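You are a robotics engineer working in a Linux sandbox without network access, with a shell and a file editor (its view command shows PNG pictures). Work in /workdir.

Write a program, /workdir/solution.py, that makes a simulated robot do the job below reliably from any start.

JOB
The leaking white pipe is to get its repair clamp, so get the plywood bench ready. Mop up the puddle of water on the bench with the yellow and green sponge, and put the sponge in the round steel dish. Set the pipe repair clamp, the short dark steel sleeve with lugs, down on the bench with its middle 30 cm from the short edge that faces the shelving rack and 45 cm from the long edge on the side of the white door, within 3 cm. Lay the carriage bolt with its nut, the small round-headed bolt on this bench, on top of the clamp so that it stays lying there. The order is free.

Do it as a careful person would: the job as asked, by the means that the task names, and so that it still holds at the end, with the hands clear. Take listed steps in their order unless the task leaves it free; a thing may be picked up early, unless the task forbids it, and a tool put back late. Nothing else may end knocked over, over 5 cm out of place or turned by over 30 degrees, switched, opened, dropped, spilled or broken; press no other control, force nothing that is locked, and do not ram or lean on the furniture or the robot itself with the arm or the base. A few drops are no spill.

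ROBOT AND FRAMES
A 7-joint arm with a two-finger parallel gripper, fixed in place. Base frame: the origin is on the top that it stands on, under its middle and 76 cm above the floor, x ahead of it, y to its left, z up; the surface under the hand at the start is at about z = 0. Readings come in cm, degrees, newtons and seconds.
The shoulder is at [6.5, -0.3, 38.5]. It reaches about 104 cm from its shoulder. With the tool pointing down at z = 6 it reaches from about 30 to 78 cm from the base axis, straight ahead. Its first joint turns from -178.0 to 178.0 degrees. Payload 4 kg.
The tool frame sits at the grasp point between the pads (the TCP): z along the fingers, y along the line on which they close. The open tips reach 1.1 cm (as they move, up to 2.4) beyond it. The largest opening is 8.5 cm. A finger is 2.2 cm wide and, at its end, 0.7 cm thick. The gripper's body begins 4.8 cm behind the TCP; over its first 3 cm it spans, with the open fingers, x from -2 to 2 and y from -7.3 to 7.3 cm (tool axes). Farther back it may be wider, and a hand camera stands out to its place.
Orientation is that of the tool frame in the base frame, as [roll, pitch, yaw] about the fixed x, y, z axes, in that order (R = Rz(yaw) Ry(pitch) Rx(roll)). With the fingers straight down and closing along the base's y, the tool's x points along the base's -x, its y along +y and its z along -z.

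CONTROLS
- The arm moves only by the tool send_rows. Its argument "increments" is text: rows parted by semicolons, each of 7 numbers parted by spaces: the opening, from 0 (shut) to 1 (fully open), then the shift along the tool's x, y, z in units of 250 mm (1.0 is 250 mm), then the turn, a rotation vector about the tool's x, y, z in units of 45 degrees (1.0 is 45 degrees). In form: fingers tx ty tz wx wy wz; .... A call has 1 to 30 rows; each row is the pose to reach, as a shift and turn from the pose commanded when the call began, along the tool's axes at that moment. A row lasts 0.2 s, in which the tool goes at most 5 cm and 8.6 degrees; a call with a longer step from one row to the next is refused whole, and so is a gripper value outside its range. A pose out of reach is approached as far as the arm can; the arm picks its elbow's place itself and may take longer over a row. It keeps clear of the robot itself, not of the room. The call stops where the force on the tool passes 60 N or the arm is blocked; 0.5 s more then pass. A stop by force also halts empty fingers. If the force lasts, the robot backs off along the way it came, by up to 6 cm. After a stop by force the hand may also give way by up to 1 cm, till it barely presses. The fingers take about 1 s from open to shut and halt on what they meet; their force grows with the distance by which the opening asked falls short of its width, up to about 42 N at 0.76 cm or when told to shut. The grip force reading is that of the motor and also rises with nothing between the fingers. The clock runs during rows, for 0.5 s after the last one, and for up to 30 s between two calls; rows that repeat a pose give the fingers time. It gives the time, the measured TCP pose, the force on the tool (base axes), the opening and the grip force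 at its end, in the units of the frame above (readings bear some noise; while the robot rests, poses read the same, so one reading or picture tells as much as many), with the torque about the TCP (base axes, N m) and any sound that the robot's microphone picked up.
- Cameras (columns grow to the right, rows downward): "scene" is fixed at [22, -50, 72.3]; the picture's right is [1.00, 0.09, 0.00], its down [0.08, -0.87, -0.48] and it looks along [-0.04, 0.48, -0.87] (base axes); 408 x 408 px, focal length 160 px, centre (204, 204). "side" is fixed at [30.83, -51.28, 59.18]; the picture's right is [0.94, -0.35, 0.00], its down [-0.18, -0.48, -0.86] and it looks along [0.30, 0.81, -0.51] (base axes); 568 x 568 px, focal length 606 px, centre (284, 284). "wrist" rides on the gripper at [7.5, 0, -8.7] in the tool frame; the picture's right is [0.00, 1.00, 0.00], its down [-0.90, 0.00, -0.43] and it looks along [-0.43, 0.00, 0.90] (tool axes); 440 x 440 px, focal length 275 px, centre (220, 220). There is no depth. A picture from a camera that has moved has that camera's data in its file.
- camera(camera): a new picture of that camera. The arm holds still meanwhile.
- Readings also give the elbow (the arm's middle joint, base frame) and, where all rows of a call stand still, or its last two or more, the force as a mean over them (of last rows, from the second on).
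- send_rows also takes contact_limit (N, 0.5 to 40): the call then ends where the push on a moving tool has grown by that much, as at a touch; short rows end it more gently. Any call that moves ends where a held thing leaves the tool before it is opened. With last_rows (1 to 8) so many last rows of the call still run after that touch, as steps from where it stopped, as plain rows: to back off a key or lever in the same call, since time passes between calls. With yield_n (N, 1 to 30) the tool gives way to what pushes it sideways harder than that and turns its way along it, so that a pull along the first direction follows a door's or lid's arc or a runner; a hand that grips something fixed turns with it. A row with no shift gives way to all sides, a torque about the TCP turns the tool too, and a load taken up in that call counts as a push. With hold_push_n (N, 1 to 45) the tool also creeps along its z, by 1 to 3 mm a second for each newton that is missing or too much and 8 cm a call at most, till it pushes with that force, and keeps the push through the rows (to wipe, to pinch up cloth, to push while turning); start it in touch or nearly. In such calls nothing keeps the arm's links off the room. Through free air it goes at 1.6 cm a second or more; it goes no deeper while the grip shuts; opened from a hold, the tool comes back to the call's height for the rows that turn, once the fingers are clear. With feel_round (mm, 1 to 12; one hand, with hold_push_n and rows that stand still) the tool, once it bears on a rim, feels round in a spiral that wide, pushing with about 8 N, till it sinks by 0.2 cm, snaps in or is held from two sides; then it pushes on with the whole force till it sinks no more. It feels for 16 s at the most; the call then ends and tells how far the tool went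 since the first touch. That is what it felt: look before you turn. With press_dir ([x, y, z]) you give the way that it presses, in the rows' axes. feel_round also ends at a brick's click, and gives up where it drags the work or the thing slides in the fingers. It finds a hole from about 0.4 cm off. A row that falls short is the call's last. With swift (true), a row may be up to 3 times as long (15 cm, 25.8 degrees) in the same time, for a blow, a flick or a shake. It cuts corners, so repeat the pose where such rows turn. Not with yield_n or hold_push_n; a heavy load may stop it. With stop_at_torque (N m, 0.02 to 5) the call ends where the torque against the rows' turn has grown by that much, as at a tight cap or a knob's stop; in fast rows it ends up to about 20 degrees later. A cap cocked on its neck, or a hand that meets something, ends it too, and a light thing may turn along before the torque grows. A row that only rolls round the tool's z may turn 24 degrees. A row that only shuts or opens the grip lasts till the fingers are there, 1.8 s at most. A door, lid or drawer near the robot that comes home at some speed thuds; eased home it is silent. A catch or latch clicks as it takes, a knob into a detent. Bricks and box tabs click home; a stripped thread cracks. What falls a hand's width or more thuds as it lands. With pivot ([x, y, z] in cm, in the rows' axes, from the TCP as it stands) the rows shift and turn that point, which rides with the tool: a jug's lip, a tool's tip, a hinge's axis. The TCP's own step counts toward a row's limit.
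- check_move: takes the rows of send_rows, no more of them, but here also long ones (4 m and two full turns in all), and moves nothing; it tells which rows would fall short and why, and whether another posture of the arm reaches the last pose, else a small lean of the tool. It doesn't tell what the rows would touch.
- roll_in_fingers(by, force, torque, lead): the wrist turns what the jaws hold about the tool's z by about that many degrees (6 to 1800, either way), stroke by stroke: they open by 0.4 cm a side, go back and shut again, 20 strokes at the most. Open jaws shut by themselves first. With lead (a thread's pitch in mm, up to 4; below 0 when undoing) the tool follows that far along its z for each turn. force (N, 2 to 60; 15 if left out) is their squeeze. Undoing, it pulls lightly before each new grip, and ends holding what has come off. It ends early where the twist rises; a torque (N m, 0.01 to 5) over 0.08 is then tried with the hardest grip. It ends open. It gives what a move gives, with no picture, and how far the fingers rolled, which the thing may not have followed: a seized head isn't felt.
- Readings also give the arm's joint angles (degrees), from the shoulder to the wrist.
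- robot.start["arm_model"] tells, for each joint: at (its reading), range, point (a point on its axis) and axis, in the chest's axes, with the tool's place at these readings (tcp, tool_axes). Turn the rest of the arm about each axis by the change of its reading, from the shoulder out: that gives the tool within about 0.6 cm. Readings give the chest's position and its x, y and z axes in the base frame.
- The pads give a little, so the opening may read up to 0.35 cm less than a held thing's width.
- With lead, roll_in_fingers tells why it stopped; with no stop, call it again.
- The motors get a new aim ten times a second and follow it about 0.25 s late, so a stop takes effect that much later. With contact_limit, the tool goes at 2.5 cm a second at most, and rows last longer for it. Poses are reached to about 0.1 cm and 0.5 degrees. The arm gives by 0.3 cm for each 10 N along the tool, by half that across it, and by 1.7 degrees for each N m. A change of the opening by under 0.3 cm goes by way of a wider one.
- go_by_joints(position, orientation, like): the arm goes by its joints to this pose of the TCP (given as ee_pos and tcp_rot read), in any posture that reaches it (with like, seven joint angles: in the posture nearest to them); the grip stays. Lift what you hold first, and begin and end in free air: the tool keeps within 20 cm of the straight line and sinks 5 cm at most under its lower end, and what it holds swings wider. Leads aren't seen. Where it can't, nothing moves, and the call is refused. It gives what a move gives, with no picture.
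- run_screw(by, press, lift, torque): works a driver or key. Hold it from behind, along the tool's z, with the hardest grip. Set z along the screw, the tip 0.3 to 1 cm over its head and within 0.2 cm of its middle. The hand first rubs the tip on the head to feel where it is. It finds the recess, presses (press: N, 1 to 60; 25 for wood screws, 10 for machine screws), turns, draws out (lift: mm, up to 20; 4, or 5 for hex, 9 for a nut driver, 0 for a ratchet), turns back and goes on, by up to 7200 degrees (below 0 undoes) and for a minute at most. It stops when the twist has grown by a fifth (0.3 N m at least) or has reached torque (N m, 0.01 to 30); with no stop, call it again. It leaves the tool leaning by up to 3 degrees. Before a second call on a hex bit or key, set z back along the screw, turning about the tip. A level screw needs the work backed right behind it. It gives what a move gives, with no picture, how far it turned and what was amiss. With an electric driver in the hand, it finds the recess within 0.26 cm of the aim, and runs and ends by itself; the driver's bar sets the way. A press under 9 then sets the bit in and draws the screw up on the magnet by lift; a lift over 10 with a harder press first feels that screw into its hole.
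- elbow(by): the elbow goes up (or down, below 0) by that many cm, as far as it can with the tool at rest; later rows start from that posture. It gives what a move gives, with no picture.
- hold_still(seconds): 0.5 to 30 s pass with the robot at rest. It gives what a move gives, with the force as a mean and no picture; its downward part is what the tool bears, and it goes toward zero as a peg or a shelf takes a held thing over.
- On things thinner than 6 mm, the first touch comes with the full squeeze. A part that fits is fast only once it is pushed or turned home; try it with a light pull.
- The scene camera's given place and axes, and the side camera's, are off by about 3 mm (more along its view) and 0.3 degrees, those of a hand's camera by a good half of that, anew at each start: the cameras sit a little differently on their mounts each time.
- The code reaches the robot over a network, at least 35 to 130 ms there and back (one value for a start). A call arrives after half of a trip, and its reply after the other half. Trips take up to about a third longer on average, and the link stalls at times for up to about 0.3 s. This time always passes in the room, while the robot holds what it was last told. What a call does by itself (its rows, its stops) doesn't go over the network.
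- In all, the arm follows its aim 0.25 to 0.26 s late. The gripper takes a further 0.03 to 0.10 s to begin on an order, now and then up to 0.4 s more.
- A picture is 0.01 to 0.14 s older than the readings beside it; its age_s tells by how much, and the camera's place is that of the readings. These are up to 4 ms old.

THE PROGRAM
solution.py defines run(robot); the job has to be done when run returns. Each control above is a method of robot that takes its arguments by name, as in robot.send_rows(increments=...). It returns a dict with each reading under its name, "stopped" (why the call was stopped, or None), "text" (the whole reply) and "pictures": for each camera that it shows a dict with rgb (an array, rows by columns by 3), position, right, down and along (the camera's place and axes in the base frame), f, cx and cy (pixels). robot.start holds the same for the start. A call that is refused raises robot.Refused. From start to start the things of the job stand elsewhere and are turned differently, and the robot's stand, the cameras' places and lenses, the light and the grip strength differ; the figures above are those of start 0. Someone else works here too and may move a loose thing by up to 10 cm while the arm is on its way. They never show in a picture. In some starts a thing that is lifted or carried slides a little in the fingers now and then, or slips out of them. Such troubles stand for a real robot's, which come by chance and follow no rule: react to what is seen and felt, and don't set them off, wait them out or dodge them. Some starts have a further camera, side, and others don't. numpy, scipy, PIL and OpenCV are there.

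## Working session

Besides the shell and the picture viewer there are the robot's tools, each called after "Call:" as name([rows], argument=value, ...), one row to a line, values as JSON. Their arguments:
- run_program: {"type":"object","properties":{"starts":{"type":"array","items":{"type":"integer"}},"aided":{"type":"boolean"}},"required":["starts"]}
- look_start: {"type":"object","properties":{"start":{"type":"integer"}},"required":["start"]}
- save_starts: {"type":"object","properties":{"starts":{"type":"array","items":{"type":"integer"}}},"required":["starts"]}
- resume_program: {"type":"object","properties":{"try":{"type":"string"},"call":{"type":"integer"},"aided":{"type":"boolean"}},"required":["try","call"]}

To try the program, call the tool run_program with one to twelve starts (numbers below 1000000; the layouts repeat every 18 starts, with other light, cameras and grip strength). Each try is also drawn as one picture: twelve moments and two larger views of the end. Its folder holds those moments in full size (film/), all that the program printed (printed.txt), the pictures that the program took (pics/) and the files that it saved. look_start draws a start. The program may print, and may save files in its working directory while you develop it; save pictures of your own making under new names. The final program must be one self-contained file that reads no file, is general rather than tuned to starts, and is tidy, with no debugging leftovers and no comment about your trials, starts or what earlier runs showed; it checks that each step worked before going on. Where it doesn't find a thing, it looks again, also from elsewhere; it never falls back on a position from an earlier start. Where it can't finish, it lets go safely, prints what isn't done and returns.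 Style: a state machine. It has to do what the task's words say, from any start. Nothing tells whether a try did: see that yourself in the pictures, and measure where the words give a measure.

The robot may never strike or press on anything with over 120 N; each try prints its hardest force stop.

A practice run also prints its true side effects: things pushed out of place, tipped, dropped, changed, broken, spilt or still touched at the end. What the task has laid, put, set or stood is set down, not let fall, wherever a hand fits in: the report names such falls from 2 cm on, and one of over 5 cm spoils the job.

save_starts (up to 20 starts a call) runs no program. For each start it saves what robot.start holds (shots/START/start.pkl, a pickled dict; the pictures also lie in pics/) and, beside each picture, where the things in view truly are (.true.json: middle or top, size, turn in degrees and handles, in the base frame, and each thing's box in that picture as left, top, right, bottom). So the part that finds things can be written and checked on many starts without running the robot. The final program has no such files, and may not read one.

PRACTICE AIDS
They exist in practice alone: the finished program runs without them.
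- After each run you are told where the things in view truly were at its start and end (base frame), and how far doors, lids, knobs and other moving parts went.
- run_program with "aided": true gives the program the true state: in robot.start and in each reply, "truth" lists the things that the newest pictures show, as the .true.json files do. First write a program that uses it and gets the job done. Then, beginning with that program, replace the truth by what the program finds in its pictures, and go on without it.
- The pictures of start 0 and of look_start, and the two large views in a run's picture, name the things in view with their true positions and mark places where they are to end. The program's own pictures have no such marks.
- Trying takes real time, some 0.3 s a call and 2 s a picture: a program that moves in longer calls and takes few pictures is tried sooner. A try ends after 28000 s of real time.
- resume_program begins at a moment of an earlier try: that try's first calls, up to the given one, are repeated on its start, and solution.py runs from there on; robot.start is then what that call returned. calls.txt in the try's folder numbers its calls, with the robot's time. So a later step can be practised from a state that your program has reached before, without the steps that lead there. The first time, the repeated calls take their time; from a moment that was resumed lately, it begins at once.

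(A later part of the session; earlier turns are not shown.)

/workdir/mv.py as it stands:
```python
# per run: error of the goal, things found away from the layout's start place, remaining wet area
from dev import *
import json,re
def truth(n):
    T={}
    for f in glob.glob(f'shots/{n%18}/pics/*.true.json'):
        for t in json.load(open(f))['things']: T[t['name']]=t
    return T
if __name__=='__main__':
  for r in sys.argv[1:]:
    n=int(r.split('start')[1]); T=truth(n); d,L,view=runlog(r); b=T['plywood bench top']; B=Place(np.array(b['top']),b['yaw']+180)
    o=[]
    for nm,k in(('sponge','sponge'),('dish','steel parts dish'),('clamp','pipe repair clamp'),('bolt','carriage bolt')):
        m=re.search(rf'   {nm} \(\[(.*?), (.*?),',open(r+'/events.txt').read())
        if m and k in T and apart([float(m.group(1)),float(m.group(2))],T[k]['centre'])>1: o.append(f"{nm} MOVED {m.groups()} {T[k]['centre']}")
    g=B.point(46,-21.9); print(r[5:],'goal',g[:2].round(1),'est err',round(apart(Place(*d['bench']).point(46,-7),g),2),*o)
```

Call:
run_program(starts=[400,401,403,404,406,407,408,409,410,412,413,414])

```text
start 400: the program ran to its end; ended at 205 s after 97 calls; force stops 0; side effects: none; picture: runs/029_start400/film.png
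truly, at the start (base frame, cm): sponge middle [68.8, 49.6, 1.6]; steel parts dish middle [52.2, 21.8, 2.1], turned 12.0 degrees; pipe repair clamp middle [80.5, 3.9, 0.5], turned -141.0 degrees; plywood bench top top [29.0, 14.9, 0.0], turned -135.0 degrees; carriage bolt middle [71.9, 12.5, 0.9], turned -135.0 degrees; capped plastic pipe middle [66.4, -11.7, 1.7], turned -55.0 degrees; hose connector release collar middle [45.7, -26.0, 1.7], slid to -0.0 (shut 0.0, open 0.4); red supply valve lever middle [40.6, -34.9, 13.1], turned to 0.0 degrees (shut 0.0, open 90.0); hose quick connector middle [44.5, -26.8, 1.7], turned -56.0 degrees; pipe repair clamp sprung half middle [80.9, 3.4, 3.0], turned to 16.4 degrees (shut 0.0, open 60.0); 3/8 inch hex nut middle [73.0, 13.7, 0.7], turned -135.0 degrees; deep 9/16 inch socket middle [81.5, 17.7, 3.2], turned -123.0 degrees
truly, at the end (base frame, cm): sponge middle [52.0, 21.6, 3.0]; steel parts dish middle [52.2, 21.8, 2.1], turned 12.0 degrees; pipe repair clamp middle [76.5, 31.9, 0.5], turned -65.0 degrees; plywood bench top top [29.0, 14.9, 0.0], turned -135.0 degrees; carriage bolt middle [76.2, 31.7, 4.1], turned 23.0 degrees; 3/8 inch hex nut middle [77.7, 32.4, 4.3], turned 23.0 degrees; pipe repair clamp sprung half middle [77.0, 32.2, 3.0], turned to 16.0 degrees (shut 0.0, open 60.0); short 5/8 inch socket middle [84.8, 22.3, 4.2], turned -135.0 degrees; ratchet square drive middle [84.8, 22.3, 2.8], turned to -0.0 degrees (shut 0.0, open 360.0); deep 9/16 inch socket middle [81.5, 17.7, 3.2], turned -123.0 degrees; ratchet wrench middle [91.7, 21.7, 1.1], turned -5.0 degrees; wrench sliding jaw middle [86.6, 15.0, 0.6], slid to 2.05 (shut 0.0, open 2.2); wrench thumb screw middle [88.3, 16.4, 0.5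], turned to 2170.6 degrees (shut 0.0, open 2276.0); adjustable wrench middle [92.2, 16.3, 0.5], turned 177.0 degrees
truly, parts that move: hose connector release collar slides from 0 (shut) to 4 (open) mm: -0 at the start, -0 to -0 on the way, -0 at the end; red supply valve lever turns from 0 (shut) to 90 (open) degrees: 0 at the start, 0 to 0 on the way, 0 at the end; pipe repair clamp sprung half turns from 0 (shut) to 60 (open) degrees: 16.4 at the start, 16 to 16.5 on the way, 16 at the end; ratchet square drive turns from 0 (shut) to 360 (open) degrees: -0 at the start, -0 to -0 on the way, -0 at the end; wrench sliding jaw slides from 0 (shut) to 22 (open) mm: 20.5 at the start, 20.5 to 20.5 on the way, 20.5 at the end; wrench thumb screw turns from 0 (shut) to 2276 (open) degrees: 2170.6 at the start, 2170.6 to 2170.6 on the way, 2170.6 at the end; ratchet reversing lever turns from -25 (shut) to 25 (open) degrees: -25 at the start, -25 to -25 on the way, -25 at the end
The bench is ready.

start 401: the program ran to its end; ended at 182 s after 84 calls; force stops 0; side effects: none; picture: runs/029_start401/film.png
truly, at the start (base frame, cm): sponge middle [55.6, 37.8, 1.6]; steel parts dish middle [35.5, 25.9, 2.1], turned 28.0 degrees; pipe repair clamp middle [80.5, 3.9, 0.5], turned -141.0 degrees; plywood bench top top [29.0, 14.9, 0.0], turned -135.0 degrees; carriage bolt middle [71.9, 12.5, 0.9], turned -135.0 degrees
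truly, at the end (base frame, cm): sponge middle [35.4, 25.9, 3.0]; steel parts dish middle [35.5, 25.9, 2.1], turned 28.0 degrees; pipe repair clamp middle [76.4, 32.2, 0.5], turned -65.0 degrees; plywood bench top top [29.0, 14.9, 0.0], turned -135.0 degrees; carriage bolt middle [76.2, 32.1, 4.1], turned 23.0 degrees; 3/8 inch hex nut middle [77.7, 32.8, 4.3], turned 24.0 degrees; pipe repair clamp sprung half middle [76.9, 32.4, 3.0], turned to 16.1 degrees (shut 0.0, open 60.0); short 5/8 inch socket middle [84.8, 22.3, 4.2], turned -135.0 degrees; ratchet square drive middle [84.8, 22.3, 2.8], turned to -0.0 degrees (shut 0.0, open 360.0); deep 9/16 inch socket middle [81.5, 17.7, 3.2], turned -123.0 degrees; ratchet wrench middle [91.7, 21.7, 1.1], turned -5.0 degrees; wrench sliding jaw middle [86.6, 15.0, 0.6], slid to 2.05 (shut 0.0, open 2.2); wrench thumb screw middle [88.3, 16.4, 0.5], turned to 2170.6 degrees (shut 0.0, open 2276.0); adjustable wrench middle [92.2, 16.3, 0.5], turned 177.0 degrees
truly, parts that move: ratchet square drive turns from 0 (shut) to 360 (open) degrees: -0 at the start, -0 to -0 on the way, -0 at the end; wrench sliding jaw slides from 0 (shut) to 22 (open) mm: 20.5 at the start, 20.5 to 20.5 on the way, 20.5 at the end; wrench thumb screw turns from 0 (shut) to 2276 (open) degrees: 2170.6 at the start, 2170.6 to 2170.6 on the way, 2170.6 at the end; pipe repair clamp sprung half turns from 0 (shut) to 60 (open) degrees: 16.4 at the start, 16.1 to 16.7 on the way, 16.1 at the end; hose connector release collar slides from 0 (shut) to 4 (open) mm: -0 at the start, -0 to -0 on the way, -0 at the end; ratchet reversing lever turns from -25 (shut) to 25 (open) degrees: -25 at the start, -25 to -25 on the way, -25 at the end
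The bench is ready.

start 403: the program ran to its end; ended at 179 s after 83 calls; force stops 0; side effects: none; picture: runs/029_start403/film.png
truly, at the start (base frame, cm): sponge middle [54.4, 47.5, 1.6]; steel parts dish middle [19.7, 20.9, 2.1], turned 4.0 degrees; pipe repair clamp middle [69.9, 7.4, 0.5], turned -141.0 degrees; plywood bench top top [18.4, 18.4, 0.0], turned -135.0 degrees; carriage bolt middle [61.3, 16.0, 0.9], turned -135.0 degrees; capped plastic pipe middle [55.8, -8.2, 1.7], turned -55.0 degrees; red supply valve lever middle [30.0, -31.4, 13.1], turned to 0.0 degrees (shut 0.0, open 90.0); hose connector release collar middle [35.0, -22.5, 1.7], slid to -0.0 (shut 0.0, open 0.4); hose quick connector middle [33.9, -23.3, 1.7], turned -56.0 degrees; pipe repair clamp sprung half middle [70.3, 7.0, 3.0], turned to 16.4 degrees (shut 0.0, open 60.0)
truly, at the end (base frame, cm): sponge middle [20.1, 21.1, 3.0]; steel parts dish middle [19.7, 20.9, 2.1], turned 4.0 degrees; pipe repair clamp middle [66.2, 35.4, 0.5], turned -59.0 degrees; plywood bench top top [18.4, 18.4, 0.0], turned -135.0 degrees; carriage bolt middle [65.8, 35.2, 4.1], turned 31.0 degrees; 3/8 inch hex nut middle [67.2, 36.0, 4.3], turned 31.0 degrees; pipe repair clamp sprung half middle [66.6, 35.7, 3.0], turned to 16.0 degrees (shut 0.0, open 60.0); short 5/8 inch socket middle [74.2, 25.9, 4.2], turned -135.0 degrees; ratchet square drive middle [74.2, 25.9, 2.8], turned to -0.0 degrees (shut 0.0, open 360.0); deep 9/16 inch socket middle [70.9, 21.3, 3.2], turned -123.0 degrees; ratchet wrench middle [81.1, 25.3, 1.1], turned -5.0 degrees; wrench sliding jaw middle [76.0, 18.5, 0.6], slid to 2.05 (shut 0.0, open 2.2); wrench thumb screw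 middle [77.7, 19.9, 0.5], turned to 2170.6 degrees (shut 0.0, open 2276.0); adjustable wrench middle [81.6, 19.8, 0.5], turned 177.0 degrees
truly, parts that move: red supply valve lever turns from 0 (shut) to 90 (open) degrees: 0 at the start, 0 to 0 on the way, 0 at the end; hose connector release collar slides from 0 (shut) to 4 (open) mm: -0 at the start, -0 to -0 on the way, -0 at the end; pipe repair clamp sprung half turns from 0 (shut) to 60 (open) degrees: 16.4 at the start, 16 to 16.5 on the way, 16 at the end; ratchet square drive turns from 0 (shut) to 360 (open) degrees: -0 at the start, -0 to -0 on the way, -0 at the end; wrench sliding jaw slides from 0 (shut) to 22 (open) mm: 20.5 at the start, 20.5 to 20.5 on the way, 20.5 at the end; wrench thumb screw turns from 0 (shut) to 2276 (open) degrees: 2170.6 at the start, 2170.6 to 2170.6 on the way, 2170.6 at the end; ratchet reversing lever turns from -25 (shut) to 25 (open) degrees: -25 at the start, -25 to -25 on the way, -25 at the end
The bench is ready.

start 404: the program ran to its end; ended at 216 s after 97 calls; force stops 0; side effects: none; picture: runs/029_start404/film.png
truly, at the start (base frame, cm): sponge middle [72.5, 46.8, 1.6]; steel parts dish middle [27.4, 14.7, 2.1], turned -156.0 degrees; pipe repair clamp middle [66.4, 3.8, 0.5], turned -141.0 degrees; plywood bench top top [14.8, 14.8, 0.0], turned -135.0 degrees; carriage bolt middle [57.7, 12.5, 0.9], turned -135.0 degrees; capped plastic pipe middle [52.3, -11.7, 1.7], turned -55.0 degrees; pipe repair clamp sprung half middle [66.7, 3.4, 3.0], turned to 16.4 degrees (shut 0.0, open 60.0); red supply valve lever middle [26.4, -34.9, 13.1], turned to 0.0 degrees (shut 0.0, open 90.0); hose connector release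 collar middle [31.5, -26.0, 1.7], slid to -0.0 (shut 0.0, open 0.4); hose quick connector middle [30.4, -26.8, 1.7], turned -56.0 degrees; 3/8 inch hex nut middle [58.9, 13.7, 0.7], turned -135.0 degrees
truly, at the end (base frame, cm): sponge middle [27.5, 14.6, 3.0]; steel parts dish middle [27.4, 14.7, 2.1], turned -156.0 degrees; pipe repair clamp middle [63.0, 32.4, 0.5], turned -61.0 degrees; plywood bench top top [14.8, 14.8, 0.0], turned -135.0 degrees; carriage bolt middle [62.7, 32.2, 4.1], turned 29.0 degrees; 3/8 inch hex nut middle [64.1, 33.0, 4.3], turned 29.0 degrees; pipe repair clamp sprung half middle [63.5, 32.7, 3.0], turned to 16.1 degrees (shut 0.0, open 60.0); short 5/8 inch socket middle [70.6, 22.3, 4.2], turned -135.0 degrees; ratchet square drive middle [70.6, 22.3, 2.8], turned to -0.0 degrees (shut 0.0, open 360.0); deep 9/16 inch socket middle [67.3, 17.7, 3.2], turned -123.0 degrees; ratchet wrench middle [77.6, 21.7, 1.1], turned -5.0 degrees; wrench sliding jaw middle [72.5, 15.0, 0.6], slid to 2.05 (shut 0.0, open 2.2); wrench thumb screw middle [74.2, 16.4, 0.5], turned to 2170.6 degrees (shut 0.0, open 2276.0); adjustable wrench middle [78.1, 16.3, 0.5], turned 177.0 degrees
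truly, parts that move: pipe repair clamp sprung half turns from 0 (shut) to 60 (open) degrees: 16.4 at the start, 16.1 to 16.5 on the way, 16.1 at the end; red supply valve lever turns from 0 (shut) to 90 (open) degrees: 0 at the start, 0 to 0 on the way, 0 at the end; hose connector release collar slides from 0 (shut) to 4 (open) mm: -0 at the start, -0 to -0 on the way, -0 at the end; ratchet square drive turns from 0 (shut) to 360 (open) degrees: -0 at the start, -0 to -0 on the way, -0 at the end; wrench thumb screw turns from 0 (shut) to 2276 (open) degrees: 2170.6 at the start, 2170.6 to 2170.6 on the way, 2170.6 at the end; wrench sliding jaw slides from 0 (shut) to 22 (open) mm: 20.5 at the start, 20.5 to 20.5 on the way, 20.5 at the end; ratchet reversing lever turns from -25 (shut) to 25 (open) degrees: -25 at the start, -25 to -25 on the way, -25 at the end
The bench is ready.

start 406: the program ran to its end; ended at 203 s after 98 calls; force stops 0; side effects: none; picture: runs/029_start406/film.png
truly, at the start (base frame, cm): sponge middle [72.2, 43.6, 1.6]; steel parts dish middle [38.4, 15.4, 2.1], turned -130.0 degrees; pipe repair clamp middle [77.0, 7.4, 0.5], turned -141.0 degrees; plywood bench top top [25.5, 18.4, 0.0], turned -135.0 degrees; carriage bolt middle [68.3, 16.0, 0.9], turned -135.0 degrees; 3/8 inch hex nut middle [69.5, 17.2, 0.7], turned -135.0 degrees; deep 9/16 inch socket middle [77.9, 21.3, 3.2], turned -123.0 degrees; pipe repair clamp sprung half middle [77.3, 7.0, 3.0], turned to 16.4 degrees (shut 0.0, open 60.0); capped plastic pipe middle [62.9, -8.2, 1.7], turned -55.0 degrees; short 5/8 inch socket middle [81.2, 25.9, 4.2], turned -135.0 degrees; ratchet square drive middle [81.2, 25.9, 2.8], turned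 to -0.0 degrees (shut 0.0, open 360.0); wrench sliding jaw middle [83.1, 18.5, 0.6], slid to 2.05 (shut 0.0, open 2.2); wrench thumb screw middle [84.8, 19.9, 0.5], turned to 2170.6 degrees (shut 0.0, open 2276.0); ratchet wrench middle [88.2, 25.3, 1.1], turned -5.0 degrees; adjustable wrench middle [88.7, 19.8, 0.5], turned 177.0 degrees
truly, at the end (base frame, cm): sponge middle [38.5, 15.5, 3.0]; steel parts dish middle [38.4, 15.4, 2.1], turned -130.0 degrees; pipe repair clamp middle [74.0, 35.9, 0.5], turned -62.0 degrees; plywood bench top top [25.5, 18.4, 0.0], turned -135.0 degrees; carriage bolt middle [73.8, 35.8, 4.1], turned 27.0 degrees; 3/8 inch hex nut middle [75.2, 36.6, 4.4], turned 27.0 degrees; pipe repair clamp sprung half middle [74.4, 36.1, 3.0], turned to 16.2 degrees (shut 0.0, open 60.0); short 5/8 inch socket middle [81.2, 25.9, 4.2], turned -135.0 degrees; ratchet square drive middle [81.2, 25.9, 2.8], turned to -0.0 degrees (shut 0.0, open 360.0); deep 9/16 inch socket middle [77.9, 21.3, 3.2], turned -123.0 degrees; ratchet wrench middle [88.2, 25.3, 1.1], turned -5.0 degrees; wrench sliding jaw middle [83.1, 18.5, 0.6], slid to 2.05 (shut 0.0, open 2.2); wrench thumb screw middle [84.8, 19.9, 0.5], turned to 2170.6 degrees (shut 0.0, open 2276.0); adjustable wrench middle [88.7, 19.8, 0.5], turned 177.0 degrees
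truly, parts that move: pipe repair clamp sprung half turns from 0 (shut) to 60 (open) degrees: 16.4 at the start, 16 to 16.5 on the way, 16.2 at the end; ratchet square drive turns from 0 (shut) to 360 (open) degrees: -0 at the start, -0 to -0 on the way, -0 at the end; wrench sliding jaw slides from 0 (shut) to 22 (open) mm: 20.5 at the start, 20.5 to 20.5 on the way, 20.5 at the end; wrench thumb screw turns from 0 (shut) to 2276 (open) degrees: 2170.6 at the start, 2170.6 to 2170.6 on the way, 2170.6 at the end; hose connector release collar slides from 0 (shut) to 4 (open) mm: -0 at the start, -0 to -0 on the way, -0 at the end; ratchet reversing lever turns from -25 (shut) to 25 (open) degrees: -25 at the start, -25 to -25 on the way, -25 at the end
The bench is ready.

start 407: the program ran to its end; ended at 189 s after 98 calls; force stops 0; side effects: none; picture: runs/029_start407/film.png
truly, at the start (base frame, cm): sponge middle [70.8, 50.5, 1.6]; steel parts dish middle [42.4, 24.2, 2.1], turned -99.0 degrees; pipe repair clamp middle [77.0, 7.4, 0.5], turned -141.0 degrees; plywood bench top top [25.5, 18.4, 0.0], turned -135.0 degrees; carriage bolt middle [68.3, 16.0, 0.9], turned -135.0 degrees; 3/8 inch hex nut middle [69.5, 17.2, 0.7], turned -135.0 degrees
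truly, at the end (base frame, cm): sponge middle [42.4, 24.6, 3.0]; steel parts dish middle [42.4, 24.2, 2.1], turned -99.0 degrees; pipe repair clamp middle [73.6, 35.7, 0.5], turned -61.0 degrees; plywood bench top top [25.5, 18.4, 0.0], turned -135.0 degrees; carriage bolt middle [73.3, 35.5, 4.1], turned 29.0 degrees; 3/8 inch hex nut middle [74.7, 36.3, 4.3], turned 29.0 degrees; pipe repair clamp sprung half middle [74.1, 35.9, 3.0], turned to 16.0 degrees (shut 0.0, open 60.0); short 5/8 inch socket middle [81.2, 25.9, 4.2], turned -135.0 degrees; ratchet square drive middle [81.2, 25.9, 2.8], turned to -0.0 degrees (shut 0.0, open 360.0); deep 9/16 inch socket middle [77.9, 21.3, 3.2], turned -123.0 degrees; ratchet reversing lever middle [83.6, 25.5, 0.4], turned to -25.0 degrees (shut -25.0, open 25.0); ratchet wrench middle [88.2, 25.3, 1.1], turned -5.0 degrees; wrench sliding jaw middle [83.1, 18.5, 0.6], slid to 2.05 (shut 0.0, open 2.2); wrench thumb screw middle [84.8, 19.9, 0.5], turned to 2170.6 degrees (shut 0.0, open 2276.0); adjustable wrench middle [88.7, 19.8, 0.5], turned 177.0 degrees
truly, parts that move: ratchet square drive turns from 0 (shut) to 360 (open) degrees: -0 at the start, -0 to -0 on the way, -0 at the end; ratchet reversing lever turns from -25 (shut) to 25 (open) degrees: -25 at the start, -25 to -25 on the way, -25 at the end; wrench sliding jaw slides from 0 (shut) to 22 (open) mm: 20.5 at the start, 20.5 to 20.5 on the way, 20.5 at the end; wrench thumb screw turns from 0 (shut) to 2276 (open) degrees: 2170.6 at the start, 2170.6 to 2170.6 on the way, 2170.6 at the end; pipe repair clamp sprung half turns from 0 (shut) to 60 (open) degrees: 16.4 at the start, 16 to 16.6 on the way, 16 at the end; hose connector release collar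 slides from 0 (shut) to 4 (open) mm: -0 at the start, -0 to -0 on the way, -0 at the end
The bench is ready.

start 408: the program ran to its end; ended at 203 s after 98 calls; force stops 0; side effects: none; picture: runs/029_start408/film.png
truly, at the start (base frame, cm): sponge middle [21.0, 86.1, 1.6]; steel parts dish middle [19.8, 21.8, 2.1], turned -179.0 degrees; pipe repair clamp middle [54.2, 49.7, 0.5], turned -96.0 degrees; plywood bench top top [10.0, 21.0, 0.0], turned -90.0 degrees; carriage bolt middle [42.0, 49.6, 0.9], turned -90.0 degrees
truly, at the end (base frame, cm): sponge middle [19.6, 22.0, 3.0]; steel parts dish middle [19.8, 21.8, 2.1], turned -179.0 degrees; pipe repair clamp middle [31.4, 66.9, 0.5], turned -22.0 degrees; plywood bench top top [10.0, 21.0, 0.0], turned -90.0 degrees; carriage bolt middle [31.4, 66.5, 4.1], turned 68.0 degrees; 3/8 inch hex nut middle [32.0, 68.0, 4.3], turned 68.0 degrees; pipe repair clamp sprung half middle [31.6, 67.4, 3.0], turned to 16.2 degrees (shut 0.0, open 60.0); short 5/8 inch socket middle [44.2, 65.7, 4.2], turned -90.0 degrees; ratchet square drive middle [44.2, 65.7, 2.8], turned to -0.0 degrees (shut 0.0, open 360.0); deep 9/16 inch socket middle [45.1, 60.1, 3.2], turned -78.0 degrees; ratchet wrench middle [49.5, 70.2, 1.1], turned 40.0 degrees; wrench sliding jaw middle [50.7, 61.8, 0.6], slid to 2.05 (shut 0.0, open 2.2); wrench thumb screw middle [50.9, 64.0, 0.5], turned to 2170.6 degrees (shut 0.0, open 2276.0); adjustable wrench middle [53.7, 66.7, 0.5], turned -138.0 degrees
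truly, parts that move: ratchet square drive turns from 0 (shut) to 360 (open) degrees: -0 at the start, -0 to -0 on the way, -0 at the end; wrench sliding jaw slides from 0 (shut) to 22 (open) mm: 20.5 at the start, 20.5 to 20.5 on the way, 20.5 at the end; wrench thumb screw turns from 0 (shut) to 2276 (open) degrees: 2170.6 at the start, 2170.6 to 2170.6 on the way, 2170.6 at the end; pipe repair clamp sprung half turns from 0 (shut) to 60 (open) degrees: 16.4 at the start, 16.2 to 16.6 on the way, 16.2 at the end; hose connector release collar slides from 0 (shut) to 4 (open) mm: -0 at the start, -0 to -0 on the way, -0 at the end; red supply valve lever turns from 0 (shut) to 90 (open) degrees: 0 at the start, 0 to 0 on the way, 0 at the end; ratchet reversing lever turns from -25 (shut) to 25 (open) degrees: -25 at the start, -25 to -25 on the way, -25 at the end
The bench is ready.

start 409: the program ran to its end; ended at 202 s after 96 calls; force stops 0; side effects: none; picture: runs/029_start409/film.png
truly, at the start (base frame, cm): sponge middle [61.0, -61.9, 1.6]; steel parts dish middle [4.9, -25.8, 2.1], turned -157.0 degrees; pipe repair clamp middle [7.4, -69.9, 0.5], turned 129.0 degrees; plywood bench top top [18.4, -18.4, 0.0], turned 135.0 degrees; carriage bolt middle [16.0, -61.3, 0.9], turned 135.0 degrees; capped plastic pipe middle [-8.2, -55.8, 1.7], turned -145.0 degrees; hose connector release collar middle [-22.5, -35.0, 1.7], slid to -0.0 (shut 0.0, open 0.4); pipe repair clamp sprung half middle [7.0, -70.3, 3.0], turned to 16.4 degrees (shut 0.0, open 60.0); hose quick connector middle [-23.3, -33.9, 1.7], turned -146.0 degrees; red supply valve lever middle [-31.4, -30.0, 13.1], turned to 0.0 degrees (shut 0.0, open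 90.0); deep 9/16 inch socket middle [21.3, -70.9, 3.2], turned 147.0 degrees; orange bucket middle [-6.4, -54.0, -20.7], turned 97.0 degrees; wrench sliding jaw middle [18.5, -76.0, 0.6], slid to 2.05 (shut 0.0, open 2.2); short 5/8 inch socket middle [25.8, -74.2, 4.2], turned 135.0 degrees
truly, at the end (base frame, cm): sponge middle [4.9, -26.0, 3.0]; steel parts dish middle [4.9, -25.8, 2.1], turned -157.0 degrees; pipe repair clamp middle [35.8, -66.1, 0.5], turned -156.0 degrees; plywood bench top top [18.4, -18.4, 0.0], turned 135.0 degrees; carriage bolt middle [35.7, -65.8, 4.1], turned -65.0 degrees; 3/8 inch hex nut middle [36.4, -67.3, 4.3], turned -65.0 degrees; pipe repair clamp sprung half middle [36.0, -66.6, 3.0], turned to 16.2 degrees (shut 0.0, open 60.0); short 5/8 inch socket middle [25.8, -74.2, 4.2], turned 135.0 degrees; ratchet square drive middle [25.8, -74.2, 2.8], turned to -0.0 degrees (shut 0.0, open 360.0); deep 9/16 inch socket middle [21.3, -70.9, 3.2], turned 147.0 degrees; ratchet wrench middle [25.3, -81.1, 1.1], turned -95.0 degrees; wrench sliding jaw middle [18.5, -76.0, 0.6], slid to 2.05 (shut 0.0, open 2.2); wrench thumb screw middle [19.9, -77.7, 0.5], turned to 2170.6 degrees (shut 0.0, open 2276.0); adjustable wrench middle [19.8, -81.6, 0.5], turned 87.0 degrees
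truly, parts that move: hose connector release collar slides from 0 (shut) to 4 (open) mm: -0 at the start, -0 to -0 on the way, -0 at the end; pipe repair clamp sprung half turns from 0 (shut) to 60 (open) degrees: 16.4 at the start, 16.2 to 16.5 on the way, 16.2 at the end; red supply valve lever turns from 0 (shut) to 90 (open) degrees: 0 at the start, 0 to 0 on the way, 0 at the end; wrench sliding jaw slides from 0 (shut) to 22 (open) mm: 20.5 at the start, 20.5 to 20.5 on the way, 20.5 at the end; ratchet square drive turns from 0 (shut) to 360 (open) degrees: -0 at the start, -0 to -0 on the way, -0 at the end; wrench thumb screw turns from 0 (shut) to 2276 (open) degrees: 2170.6 at the start, 2170.6 to 2170.6 on the way, 2170.6 at the end; ratchet reversing lever turns from -25 (shut) to 25 (open) degrees: -25 at the start, -25 to -25 on the way, -25 at the end
The bench is ready.

start 410: the program ran to its end; ended at 210 s after 97 calls; force stops 0; side effects: none; picture: runs/029_start410/film.png
truly, at the start (base frame, cm): sponge middle [75.4, 44.1, 1.6]; steel parts dish middle [29.8, 30.4, 2.1], turned 64.0 degrees; pipe repair clamp middle [73.5, 3.8, 0.5], turned -141.0 degrees; plywood bench top top [21.9, 14.8, 0.0], turned -135.0 degrees; carriage bolt middle [64.8, 12.5, 0.9], turned -135.0 degrees; capped plastic pipe middle [59.3, -11.7, 1.7], turned -55.0 degrees; hose connector release collar middle [38.6, -26.0, 1.7], slid to -0.0 (shut 0.0, open 0.4); red supply valve lever middle [33.5, -34.9, 13.1], turned to 0.0 degrees (shut 0.0, open 90.0); hose quick connector middle [37.4, -26.8, 1.7], turned -56.0 degrees; pipe repair clamp sprung half middle [73.8, 3.4, 3.0], turned to 16.4 degrees (shut 0.0, open 60.0); 3/8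 inch hex nut middle [66.0, 13.7, 0.7], turned -135.0 degrees; deep 9/16 inch socket middle [74.4, 17.7, 3.2], turned -123.0 degrees
truly, at the end (base frame, cm): sponge middle [30.2, 30.4, 3.0]; steel parts dish middle [29.8, 30.4, 2.1], turned 64.0 degrees; pipe repair clamp middle [69.7, 31.6, 0.5], turned -64.0 degrees; plywood bench top top [21.9, 14.8, 0.0], turned -135.0 degrees; carriage bolt middle [69.3, 31.4, 4.1], turned 25.0 degrees; 3/8 inch hex nut middle [70.8, 32.1, 4.3], turned 25.0 degrees; pipe repair clamp sprung half middle [70.2, 31.9, 3.0], turned to 16.0 degrees (shut 0.0, open 60.0); short 5/8 inch socket middle [77.7, 22.3, 4.2], turned -135.0 degrees; ratchet square drive middle [77.7, 22.3, 2.8], turned to -0.0 degrees (shut 0.0, open 360.0); deep 9/16 inch socket middle [74.4, 17.7, 3.2], turned -123.0 degrees; ratchet wrench middle [84.7, 21.7, 1.1], turned -5.0 degrees; wrench sliding jaw middle [79.6, 15.0, 0.6], slid to 2.05 (shut 0.0, open 2.2); wrench thumb screw middle [81.3, 16.4, 0.5], turned to 2170.6 degrees (shut 0.0, open 2276.0); adjustable wrench middle [85.1, 16.3, 0.5], turned 177.0 degrees
truly, parts that move: hose connector release collar slides from 0 (shut) to 4 (open) mm: -0 at the start, -0 to -0 on the way, -0 at the end; red supply valve lever turns from 0 (shut) to 90 (open) degrees: 0 at the start, 0 to 0 on the way, 0 at the end; pipe repair clamp sprung half turns from 0 (shut) to 60 (open) degrees: 16.4 at the start, 16 to 16.5 on the way, 16 at the end; ratchet square drive turns from 0 (shut) to 360 (open) degrees: -0 at the start, -0 to -0 on the way, -0 at the end; wrench sliding jaw slides from 0 (shut) to 22 (open) mm: 20.5 at the start, 20.5 to 20.5 on the way, 20.5 at the end; wrench thumb screw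 turns from 0 (shut) to 2276 (open) degrees: 2170.6 at the start, 2170.6 to 2170.6 on the way, 2170.6 at the end; ratchet reversing lever turns from -25 (shut) to 25 (open) degrees: -25 at the start, -25 to -25 on the way, -25 at the end
The bench is ready.

start 412: the program ran to its end; ended at 211 s after 97 calls; force stops 0; side effects: none; picture: runs/029_start412/film.png
truly, at the start (base frame, cm): sponge middle [65.6, 61.2, 1.6]; steel parts dish middle [29.9, 8.3, 2.1], turned 33.0 degrees; pipe repair clamp middle [73.5, 3.9, 0.5], turned -141.0 degrees; plywood bench top top [21.9, 14.9, 0.0], turned -135.0 degrees; carriage bolt middle [64.8, 12.5, 0.9], turned -135.0 degrees; capped plastic pipe middle [59.3, -11.7, 1.7], turned -55.0 degrees; red supply valve lever middle [33.5, -34.9, 13.1], turned to 0.0 degrees (shut 0.0, open 90.0); hose connector release collar middle [38.6, -26.0, 1.7], slid to -0.0 (shut 0.0, open 0.4); hose quick connector middle [37.4, -26.8, 1.7], turned -56.0 degrees; pipe repair clamp sprung half middle [73.8, 3.4, 3.0], turned to 16.4 degrees (shut 0.0, open 60.0); 3/8 inch hex nut middle [66.0, 13.7, 0.7], turned -135.0 degrees
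truly, at the end (base frame, cm): sponge middle [30.3, 8.3, 3.0]; steel parts dish middle [29.9, 8.3, 2.1], turned 33.0 degrees; pipe repair clamp middle [69.5, 32.0, 0.5], turned -63.0 degrees; plywood bench top top [21.9, 14.9, 0.0], turned -135.0 degrees; carriage bolt middle [69.4, 32.0, 4.1], turned 32.0 degrees; 3/8 inch hex nut middle [70.9, 32.8, 4.3], turned 32.0 degrees; pipe repair clamp sprung half middle [70.0, 32.2, 3.0], turned to 16.1 degrees (shut 0.0, open 60.0); short 5/8 inch socket middle [77.7, 22.3, 4.2], turned -135.0 degrees; ratchet square drive middle [77.7, 22.3, 2.8], turned to -0.0 degrees (shut 0.0, open 360.0); deep 9/16 inch socket middle [74.4, 17.7, 3.2], turned -123.0 degrees; ratchet wrench middle [84.7, 21.7, 1.1], turned -5.0 degrees; wrench sliding jaw middle [79.6, 15.0, 0.6], slid to 2.05 (shut 0.0, open 2.2); wrench thumb screw middle [81.2, 16.4, 0.5], turned to 2170.6 degrees (shut 0.0, open 2276.0); adjustable wrench middle [85.1, 16.3, 0.5], turned 177.0 degrees
truly, parts that move: red supply valve lever turns from 0 (shut) to 90 (open) degrees: 0 at the start, 0 to 0 on the way, 0 at the end; hose connector release collar slides from 0 (shut) to 4 (open) mm: -0 at the start, -0 to -0 on the way, -0 at the end; pipe repair clamp sprung half turns from 0 (shut) to 60 (open) degrees: 16.4 at the start, 16.1 to 16.6 on the way, 16.1 at the end; ratchet square drive turns from 0 (shut) to 360 (open) degrees: -0 at the start, -0 to -0 on the way, -0 at the end; wrench sliding jaw slides from 0 (shut) to 22 (open) mm: 20.5 at the start, 20.5 to 20.5 on the way, 20.5 at the end; wrench thumb screw turns from 0 (shut) to 2276 (open) degrees: 2170.6 at the start, 2170.6 to 2170.6 on the way, 2170.6 at the end; ratchet reversing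 lever turns from -25 (shut) to 25 (open) degrees: -25 at the start, -25 to -25 on the way, -25 at the end; orange bucket wire handle turns from 22 (shut) to -33 (open) degrees: 22.6 at the start, 22.6 to 22.6 on the way, 22.6 at the end
The bench is ready.

start 413: the program ran to its end; ended at 210 s after 85 calls; force stops 0; side effects: none; picture: runs/029_start413/film.png
truly, at the start (base frame, cm): sponge middle [1.2, 31.6, 1.6]; steel parts dish middle [14.7, -31.3, 2.1], turned 97.0 degrees; pipe repair clamp middle [54.2, -0.3, 0.5], turned -96.0 degrees; plywood bench top top [10.0, -29.0, 0.0], turned -90.0 degrees; carriage bolt middle [42.0, -0.4, 0.9], turned -90.0 degrees; short 5/8 inch socket middle [44.2, 15.7, 4.2], turned -90.0 degrees; ratchet square drive middle [44.2, 15.7, 2.8], turned to -0.0 degrees (shut 0.0, open 360.0); ratchet wrench middle [49.5, 20.2, 1.1], turned 40.0 degrees; deep 9/16 inch socket middle [45.1, 10.1, 3.2], turned -78.0 degrees; wrench thumb screw middle [50.9, 14.0, 0.5], turned to 2170.6 degrees (shut 0.0, open 2276.0); adjustable wrench middle [53.7, 16.7, 0.5], turned -138.0 degrees; wrench sliding jaw middle [50.7, 11.8, 0.6], slid to 2.05 (shut 0.0, open 2.2); 3/8 inch hex nut middle [42.0, 1.3, 0.7], turned -90.0 degrees; pipe repair clamp sprung half middle [54.8, -0.4, 3.0], turned to 16.4 degrees (shut 0.0, open 60.0)
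truly, at the end (base frame, cm): sponge middle [14.6, -32.1, 3.0]; steel parts dish middle [14.7, -31.3, 2.1], turned 97.0 degrees; pipe repair clamp middle [32.0, 17.2, 0.5], turned -56.0 degrees; plywood bench top top [10.0, -29.0, 0.0], turned -90.0 degrees; carriage bolt middle [31.6, 17.0, 4.1], turned 34.0 degrees; 3/8 inch hex nut middle [33.0, 18.0, 4.3], turned 34.0 degrees; pipe repair clamp sprung half middle [32.4, 17.5, 3.0], turned to 16.1 degrees (shut 0.0, open 60.0); short 5/8 inch socket middle [44.2, 15.7, 4.2], turned -90.0 degrees; ratchet square drive middle [44.2, 15.7, 2.8], turned to -0.0 degrees (shut 0.0, open 360.0); deep 9/16 inch socket middle [45.1, 10.1, 3.2], turned -78.0 degrees; ratchet wrench middle [49.5, 20.2, 1.1], turned 40.0 degrees; wrench thumb screw middle [50.9, 14.0, 0.5], turned to 2170.6 degrees (shut 0.0, open 2276.0); wrench sliding jaw middle [50.7, 11.8, 0.6], slid to 2.05 (shut 0.0, open 2.2); adjustable wrench middle [53.7, 16.7, 0.5], turned -138.0 degrees
truly, parts that move: ratchet square drive turns from 0 (shut) to 360 (open) degrees: -0 at the start, -0 to -0 on the way, -0 at the end; wrench thumb screw turns from 0 (shut) to 2276 (open) degrees: 2170.6 at the start, 2170.6 to 2170.6 on the way, 2170.6 at the end; wrench sliding jaw slides from 0 (shut) to 22 (open) mm: 20.5 at the start, 20.5 to 20.5 on the way, 20.5 at the end; pipe repair clamp sprung half turns from 0 (shut) to 60 (open) degrees: 16.4 at the start, 16.1 to 16.5 on the way, 16.1 at the end; hose connector release collar slides from 0 (shut) to 4 (open) mm: -0 at the start, -0 to -0 on the way, -0 at the end; ratchet reversing lever turns from -25 (shut) to 25 (open) degrees: -25 at the start, -25 to -25 on the way, -25 at the end
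The bench is ready.

start 414: the program ran to its end; ended at 211 s after 98 calls; force stops 0; side effects: none; picture: runs/029_start414/film.png
truly, at the start (base frame, cm): sponge middle [53.5, 34.7, 1.6]; steel parts dish middle [45.0, 15.7, 2.1], turned 118.0 degrees; pipe repair clamp middle [77.0, 0.3, 0.5], turned -141.0 degrees; plywood bench top top [25.5, 11.3, 0.0], turned -135.0 degrees; carriage bolt middle [68.3, 9.0, 0.9], turned -135.0 degrees; 3/8 inch hex nut middle [69.5, 10.1, 0.7], turned -135.0 degrees; pipe repair clamp sprung half middle [77.3, -0.1, 3.0], turned to 16.4 degrees (shut 0.0, open 60.0); capped plastic pipe middle [62.9, -15.2, 1.7], turned -55.0 degrees; deep 9/16 inch socket middle [77.9, 14.2, 3.2], turned -123.0 degrees; short 5/8 inch socket middle [81.2, 18.8, 4.2], turned -135.0 degrees; ratchet square drive middle [81.2, 18.8, 2.8], turned to -0.0 degrees (shut 0.0, open 360.0); wrench sliding jaw middle [83.1, 11.5, 0.6], slid to 2.05 (shut 0.0, open 2.2); wrench thumb screw middle [84.8, 12.9, 0.5], turned to 2170.6 degrees (shut 0.0, open 2276.0)
truly, at the end (base frame, cm): sponge middle [44.9, 15.6, 3.0]; steel parts dish middle [45.0, 15.7, 2.1], turned 118.0 degrees; pipe repair clamp middle [73.4, 28.4, 0.5], turned -67.0 degrees; plywood bench top top [25.5, 11.3, 0.0], turned -135.0 degrees; carriage bolt middle [73.3, 28.4, 4.1], turned 22.0 degrees; 3/8 inch hex nut middle [74.9, 29.0, 4.3], turned 22.0 degrees; pipe repair clamp sprung half middle [73.9, 28.6, 3.0], turned to 16.1 degrees (shut 0.0, open 60.0); short 5/8 inch socket middle [81.2, 18.8, 4.2], turned -135.0 degrees; ratchet square drive middle [81.2, 18.8, 2.8], turned to -0.0 degrees (shut 0.0, open 360.0); deep 9/16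 inch socket middle [77.9, 14.2, 3.2], turned -123.0 degrees; ratchet wrench middle [88.2, 18.2, 1.1], turned -5.0 degrees; wrench sliding jaw middle [83.1, 11.5, 0.6], slid to 2.05 (shut 0.0, open 2.2); wrench thumb screw middle [84.8, 12.9, 0.5], turned to 2170.6 degrees (shut 0.0, open 2276.0); adjustable wrench middle [88.7, 12.7, 0.5], turned 177.0 degrees
truly, parts that move: pipe repair clamp sprung half turns from 0 (shut) to 60 (open) degrees: 16.4 at the start, 16.1 to 16.7 on the way, 16.1 at the end; ratchet square drive turns from 0 (shut) to 360 (open) degrees: -0 at the start, -0 to -0 on the way, -0 at the end; wrench sliding jaw slides from 0 (shut) to 22 (open) mm: 20.5 at the start, 20.5 to 20.5 on the way, 20.5 at the end; wrench thumb screw turns from 0 (shut) to 2276 (open) degrees: 2170.6 at the start, 2170.6 to 2170.6 on the way, 2170.6 at the end; hose connector release collar slides from 0 (shut) to 4 (open) mm: -0 at the start, -0 to -0 on the way, -0 at the end; ratchet reversing lever turns from -25 (shut) to 25 (open) degrees: -25 at the start, -25 to -25 on the way, -25 at the end
The bench is ready.
```

```bash
cd /workdir && python fv.py runs/029* | cut -c1-120
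```

```text
029_start400 layout 4 goal [77.  31.9] calls 97 puddle looks 4 | The bench is ready.
029_start401 layout 5 goal [77.  31.9] calls 84 puddle looks 4 | The bench is ready.
029_start403 layout 7 goal [66.4 35.4] calls 83 puddle looks 4 | The bench is ready.
029_start404 layout 8 goal [62.8 31.8] calls 97 puddle looks 4 | The bench is ready.
029_start406 layout 10 goal [73.5 35.4] calls 98 puddle looks 4 | The bench is ready.
029_start407 layout 11 goal [73.5 35.4] calls 98 puddle looks 4 | The bench is ready.
029_start408 layout 12 goal [31.9 67. ] calls 98 puddle looks 4 | The bench is ready.
029_start409 layout 13 goal [ 35.4 -66.4] calls 96 puddle looks 4 | The bench is ready.
029_start410 layout 14 goal [69.9 31.9] calls 97 puddle looks 4 | The bench is ready.
029_start412 layout 16 goal [69.9 31.9] calls 97 puddle looks 4 | The bench is ready.
029_start413 layout 17 goal [31.9 17. ] calls 85 puddle looks 4 | The bench is ready.
029_start414 layout 0 goal [73.5 28.3] calls 98 puddle looks 4 | The bench is ready.
```

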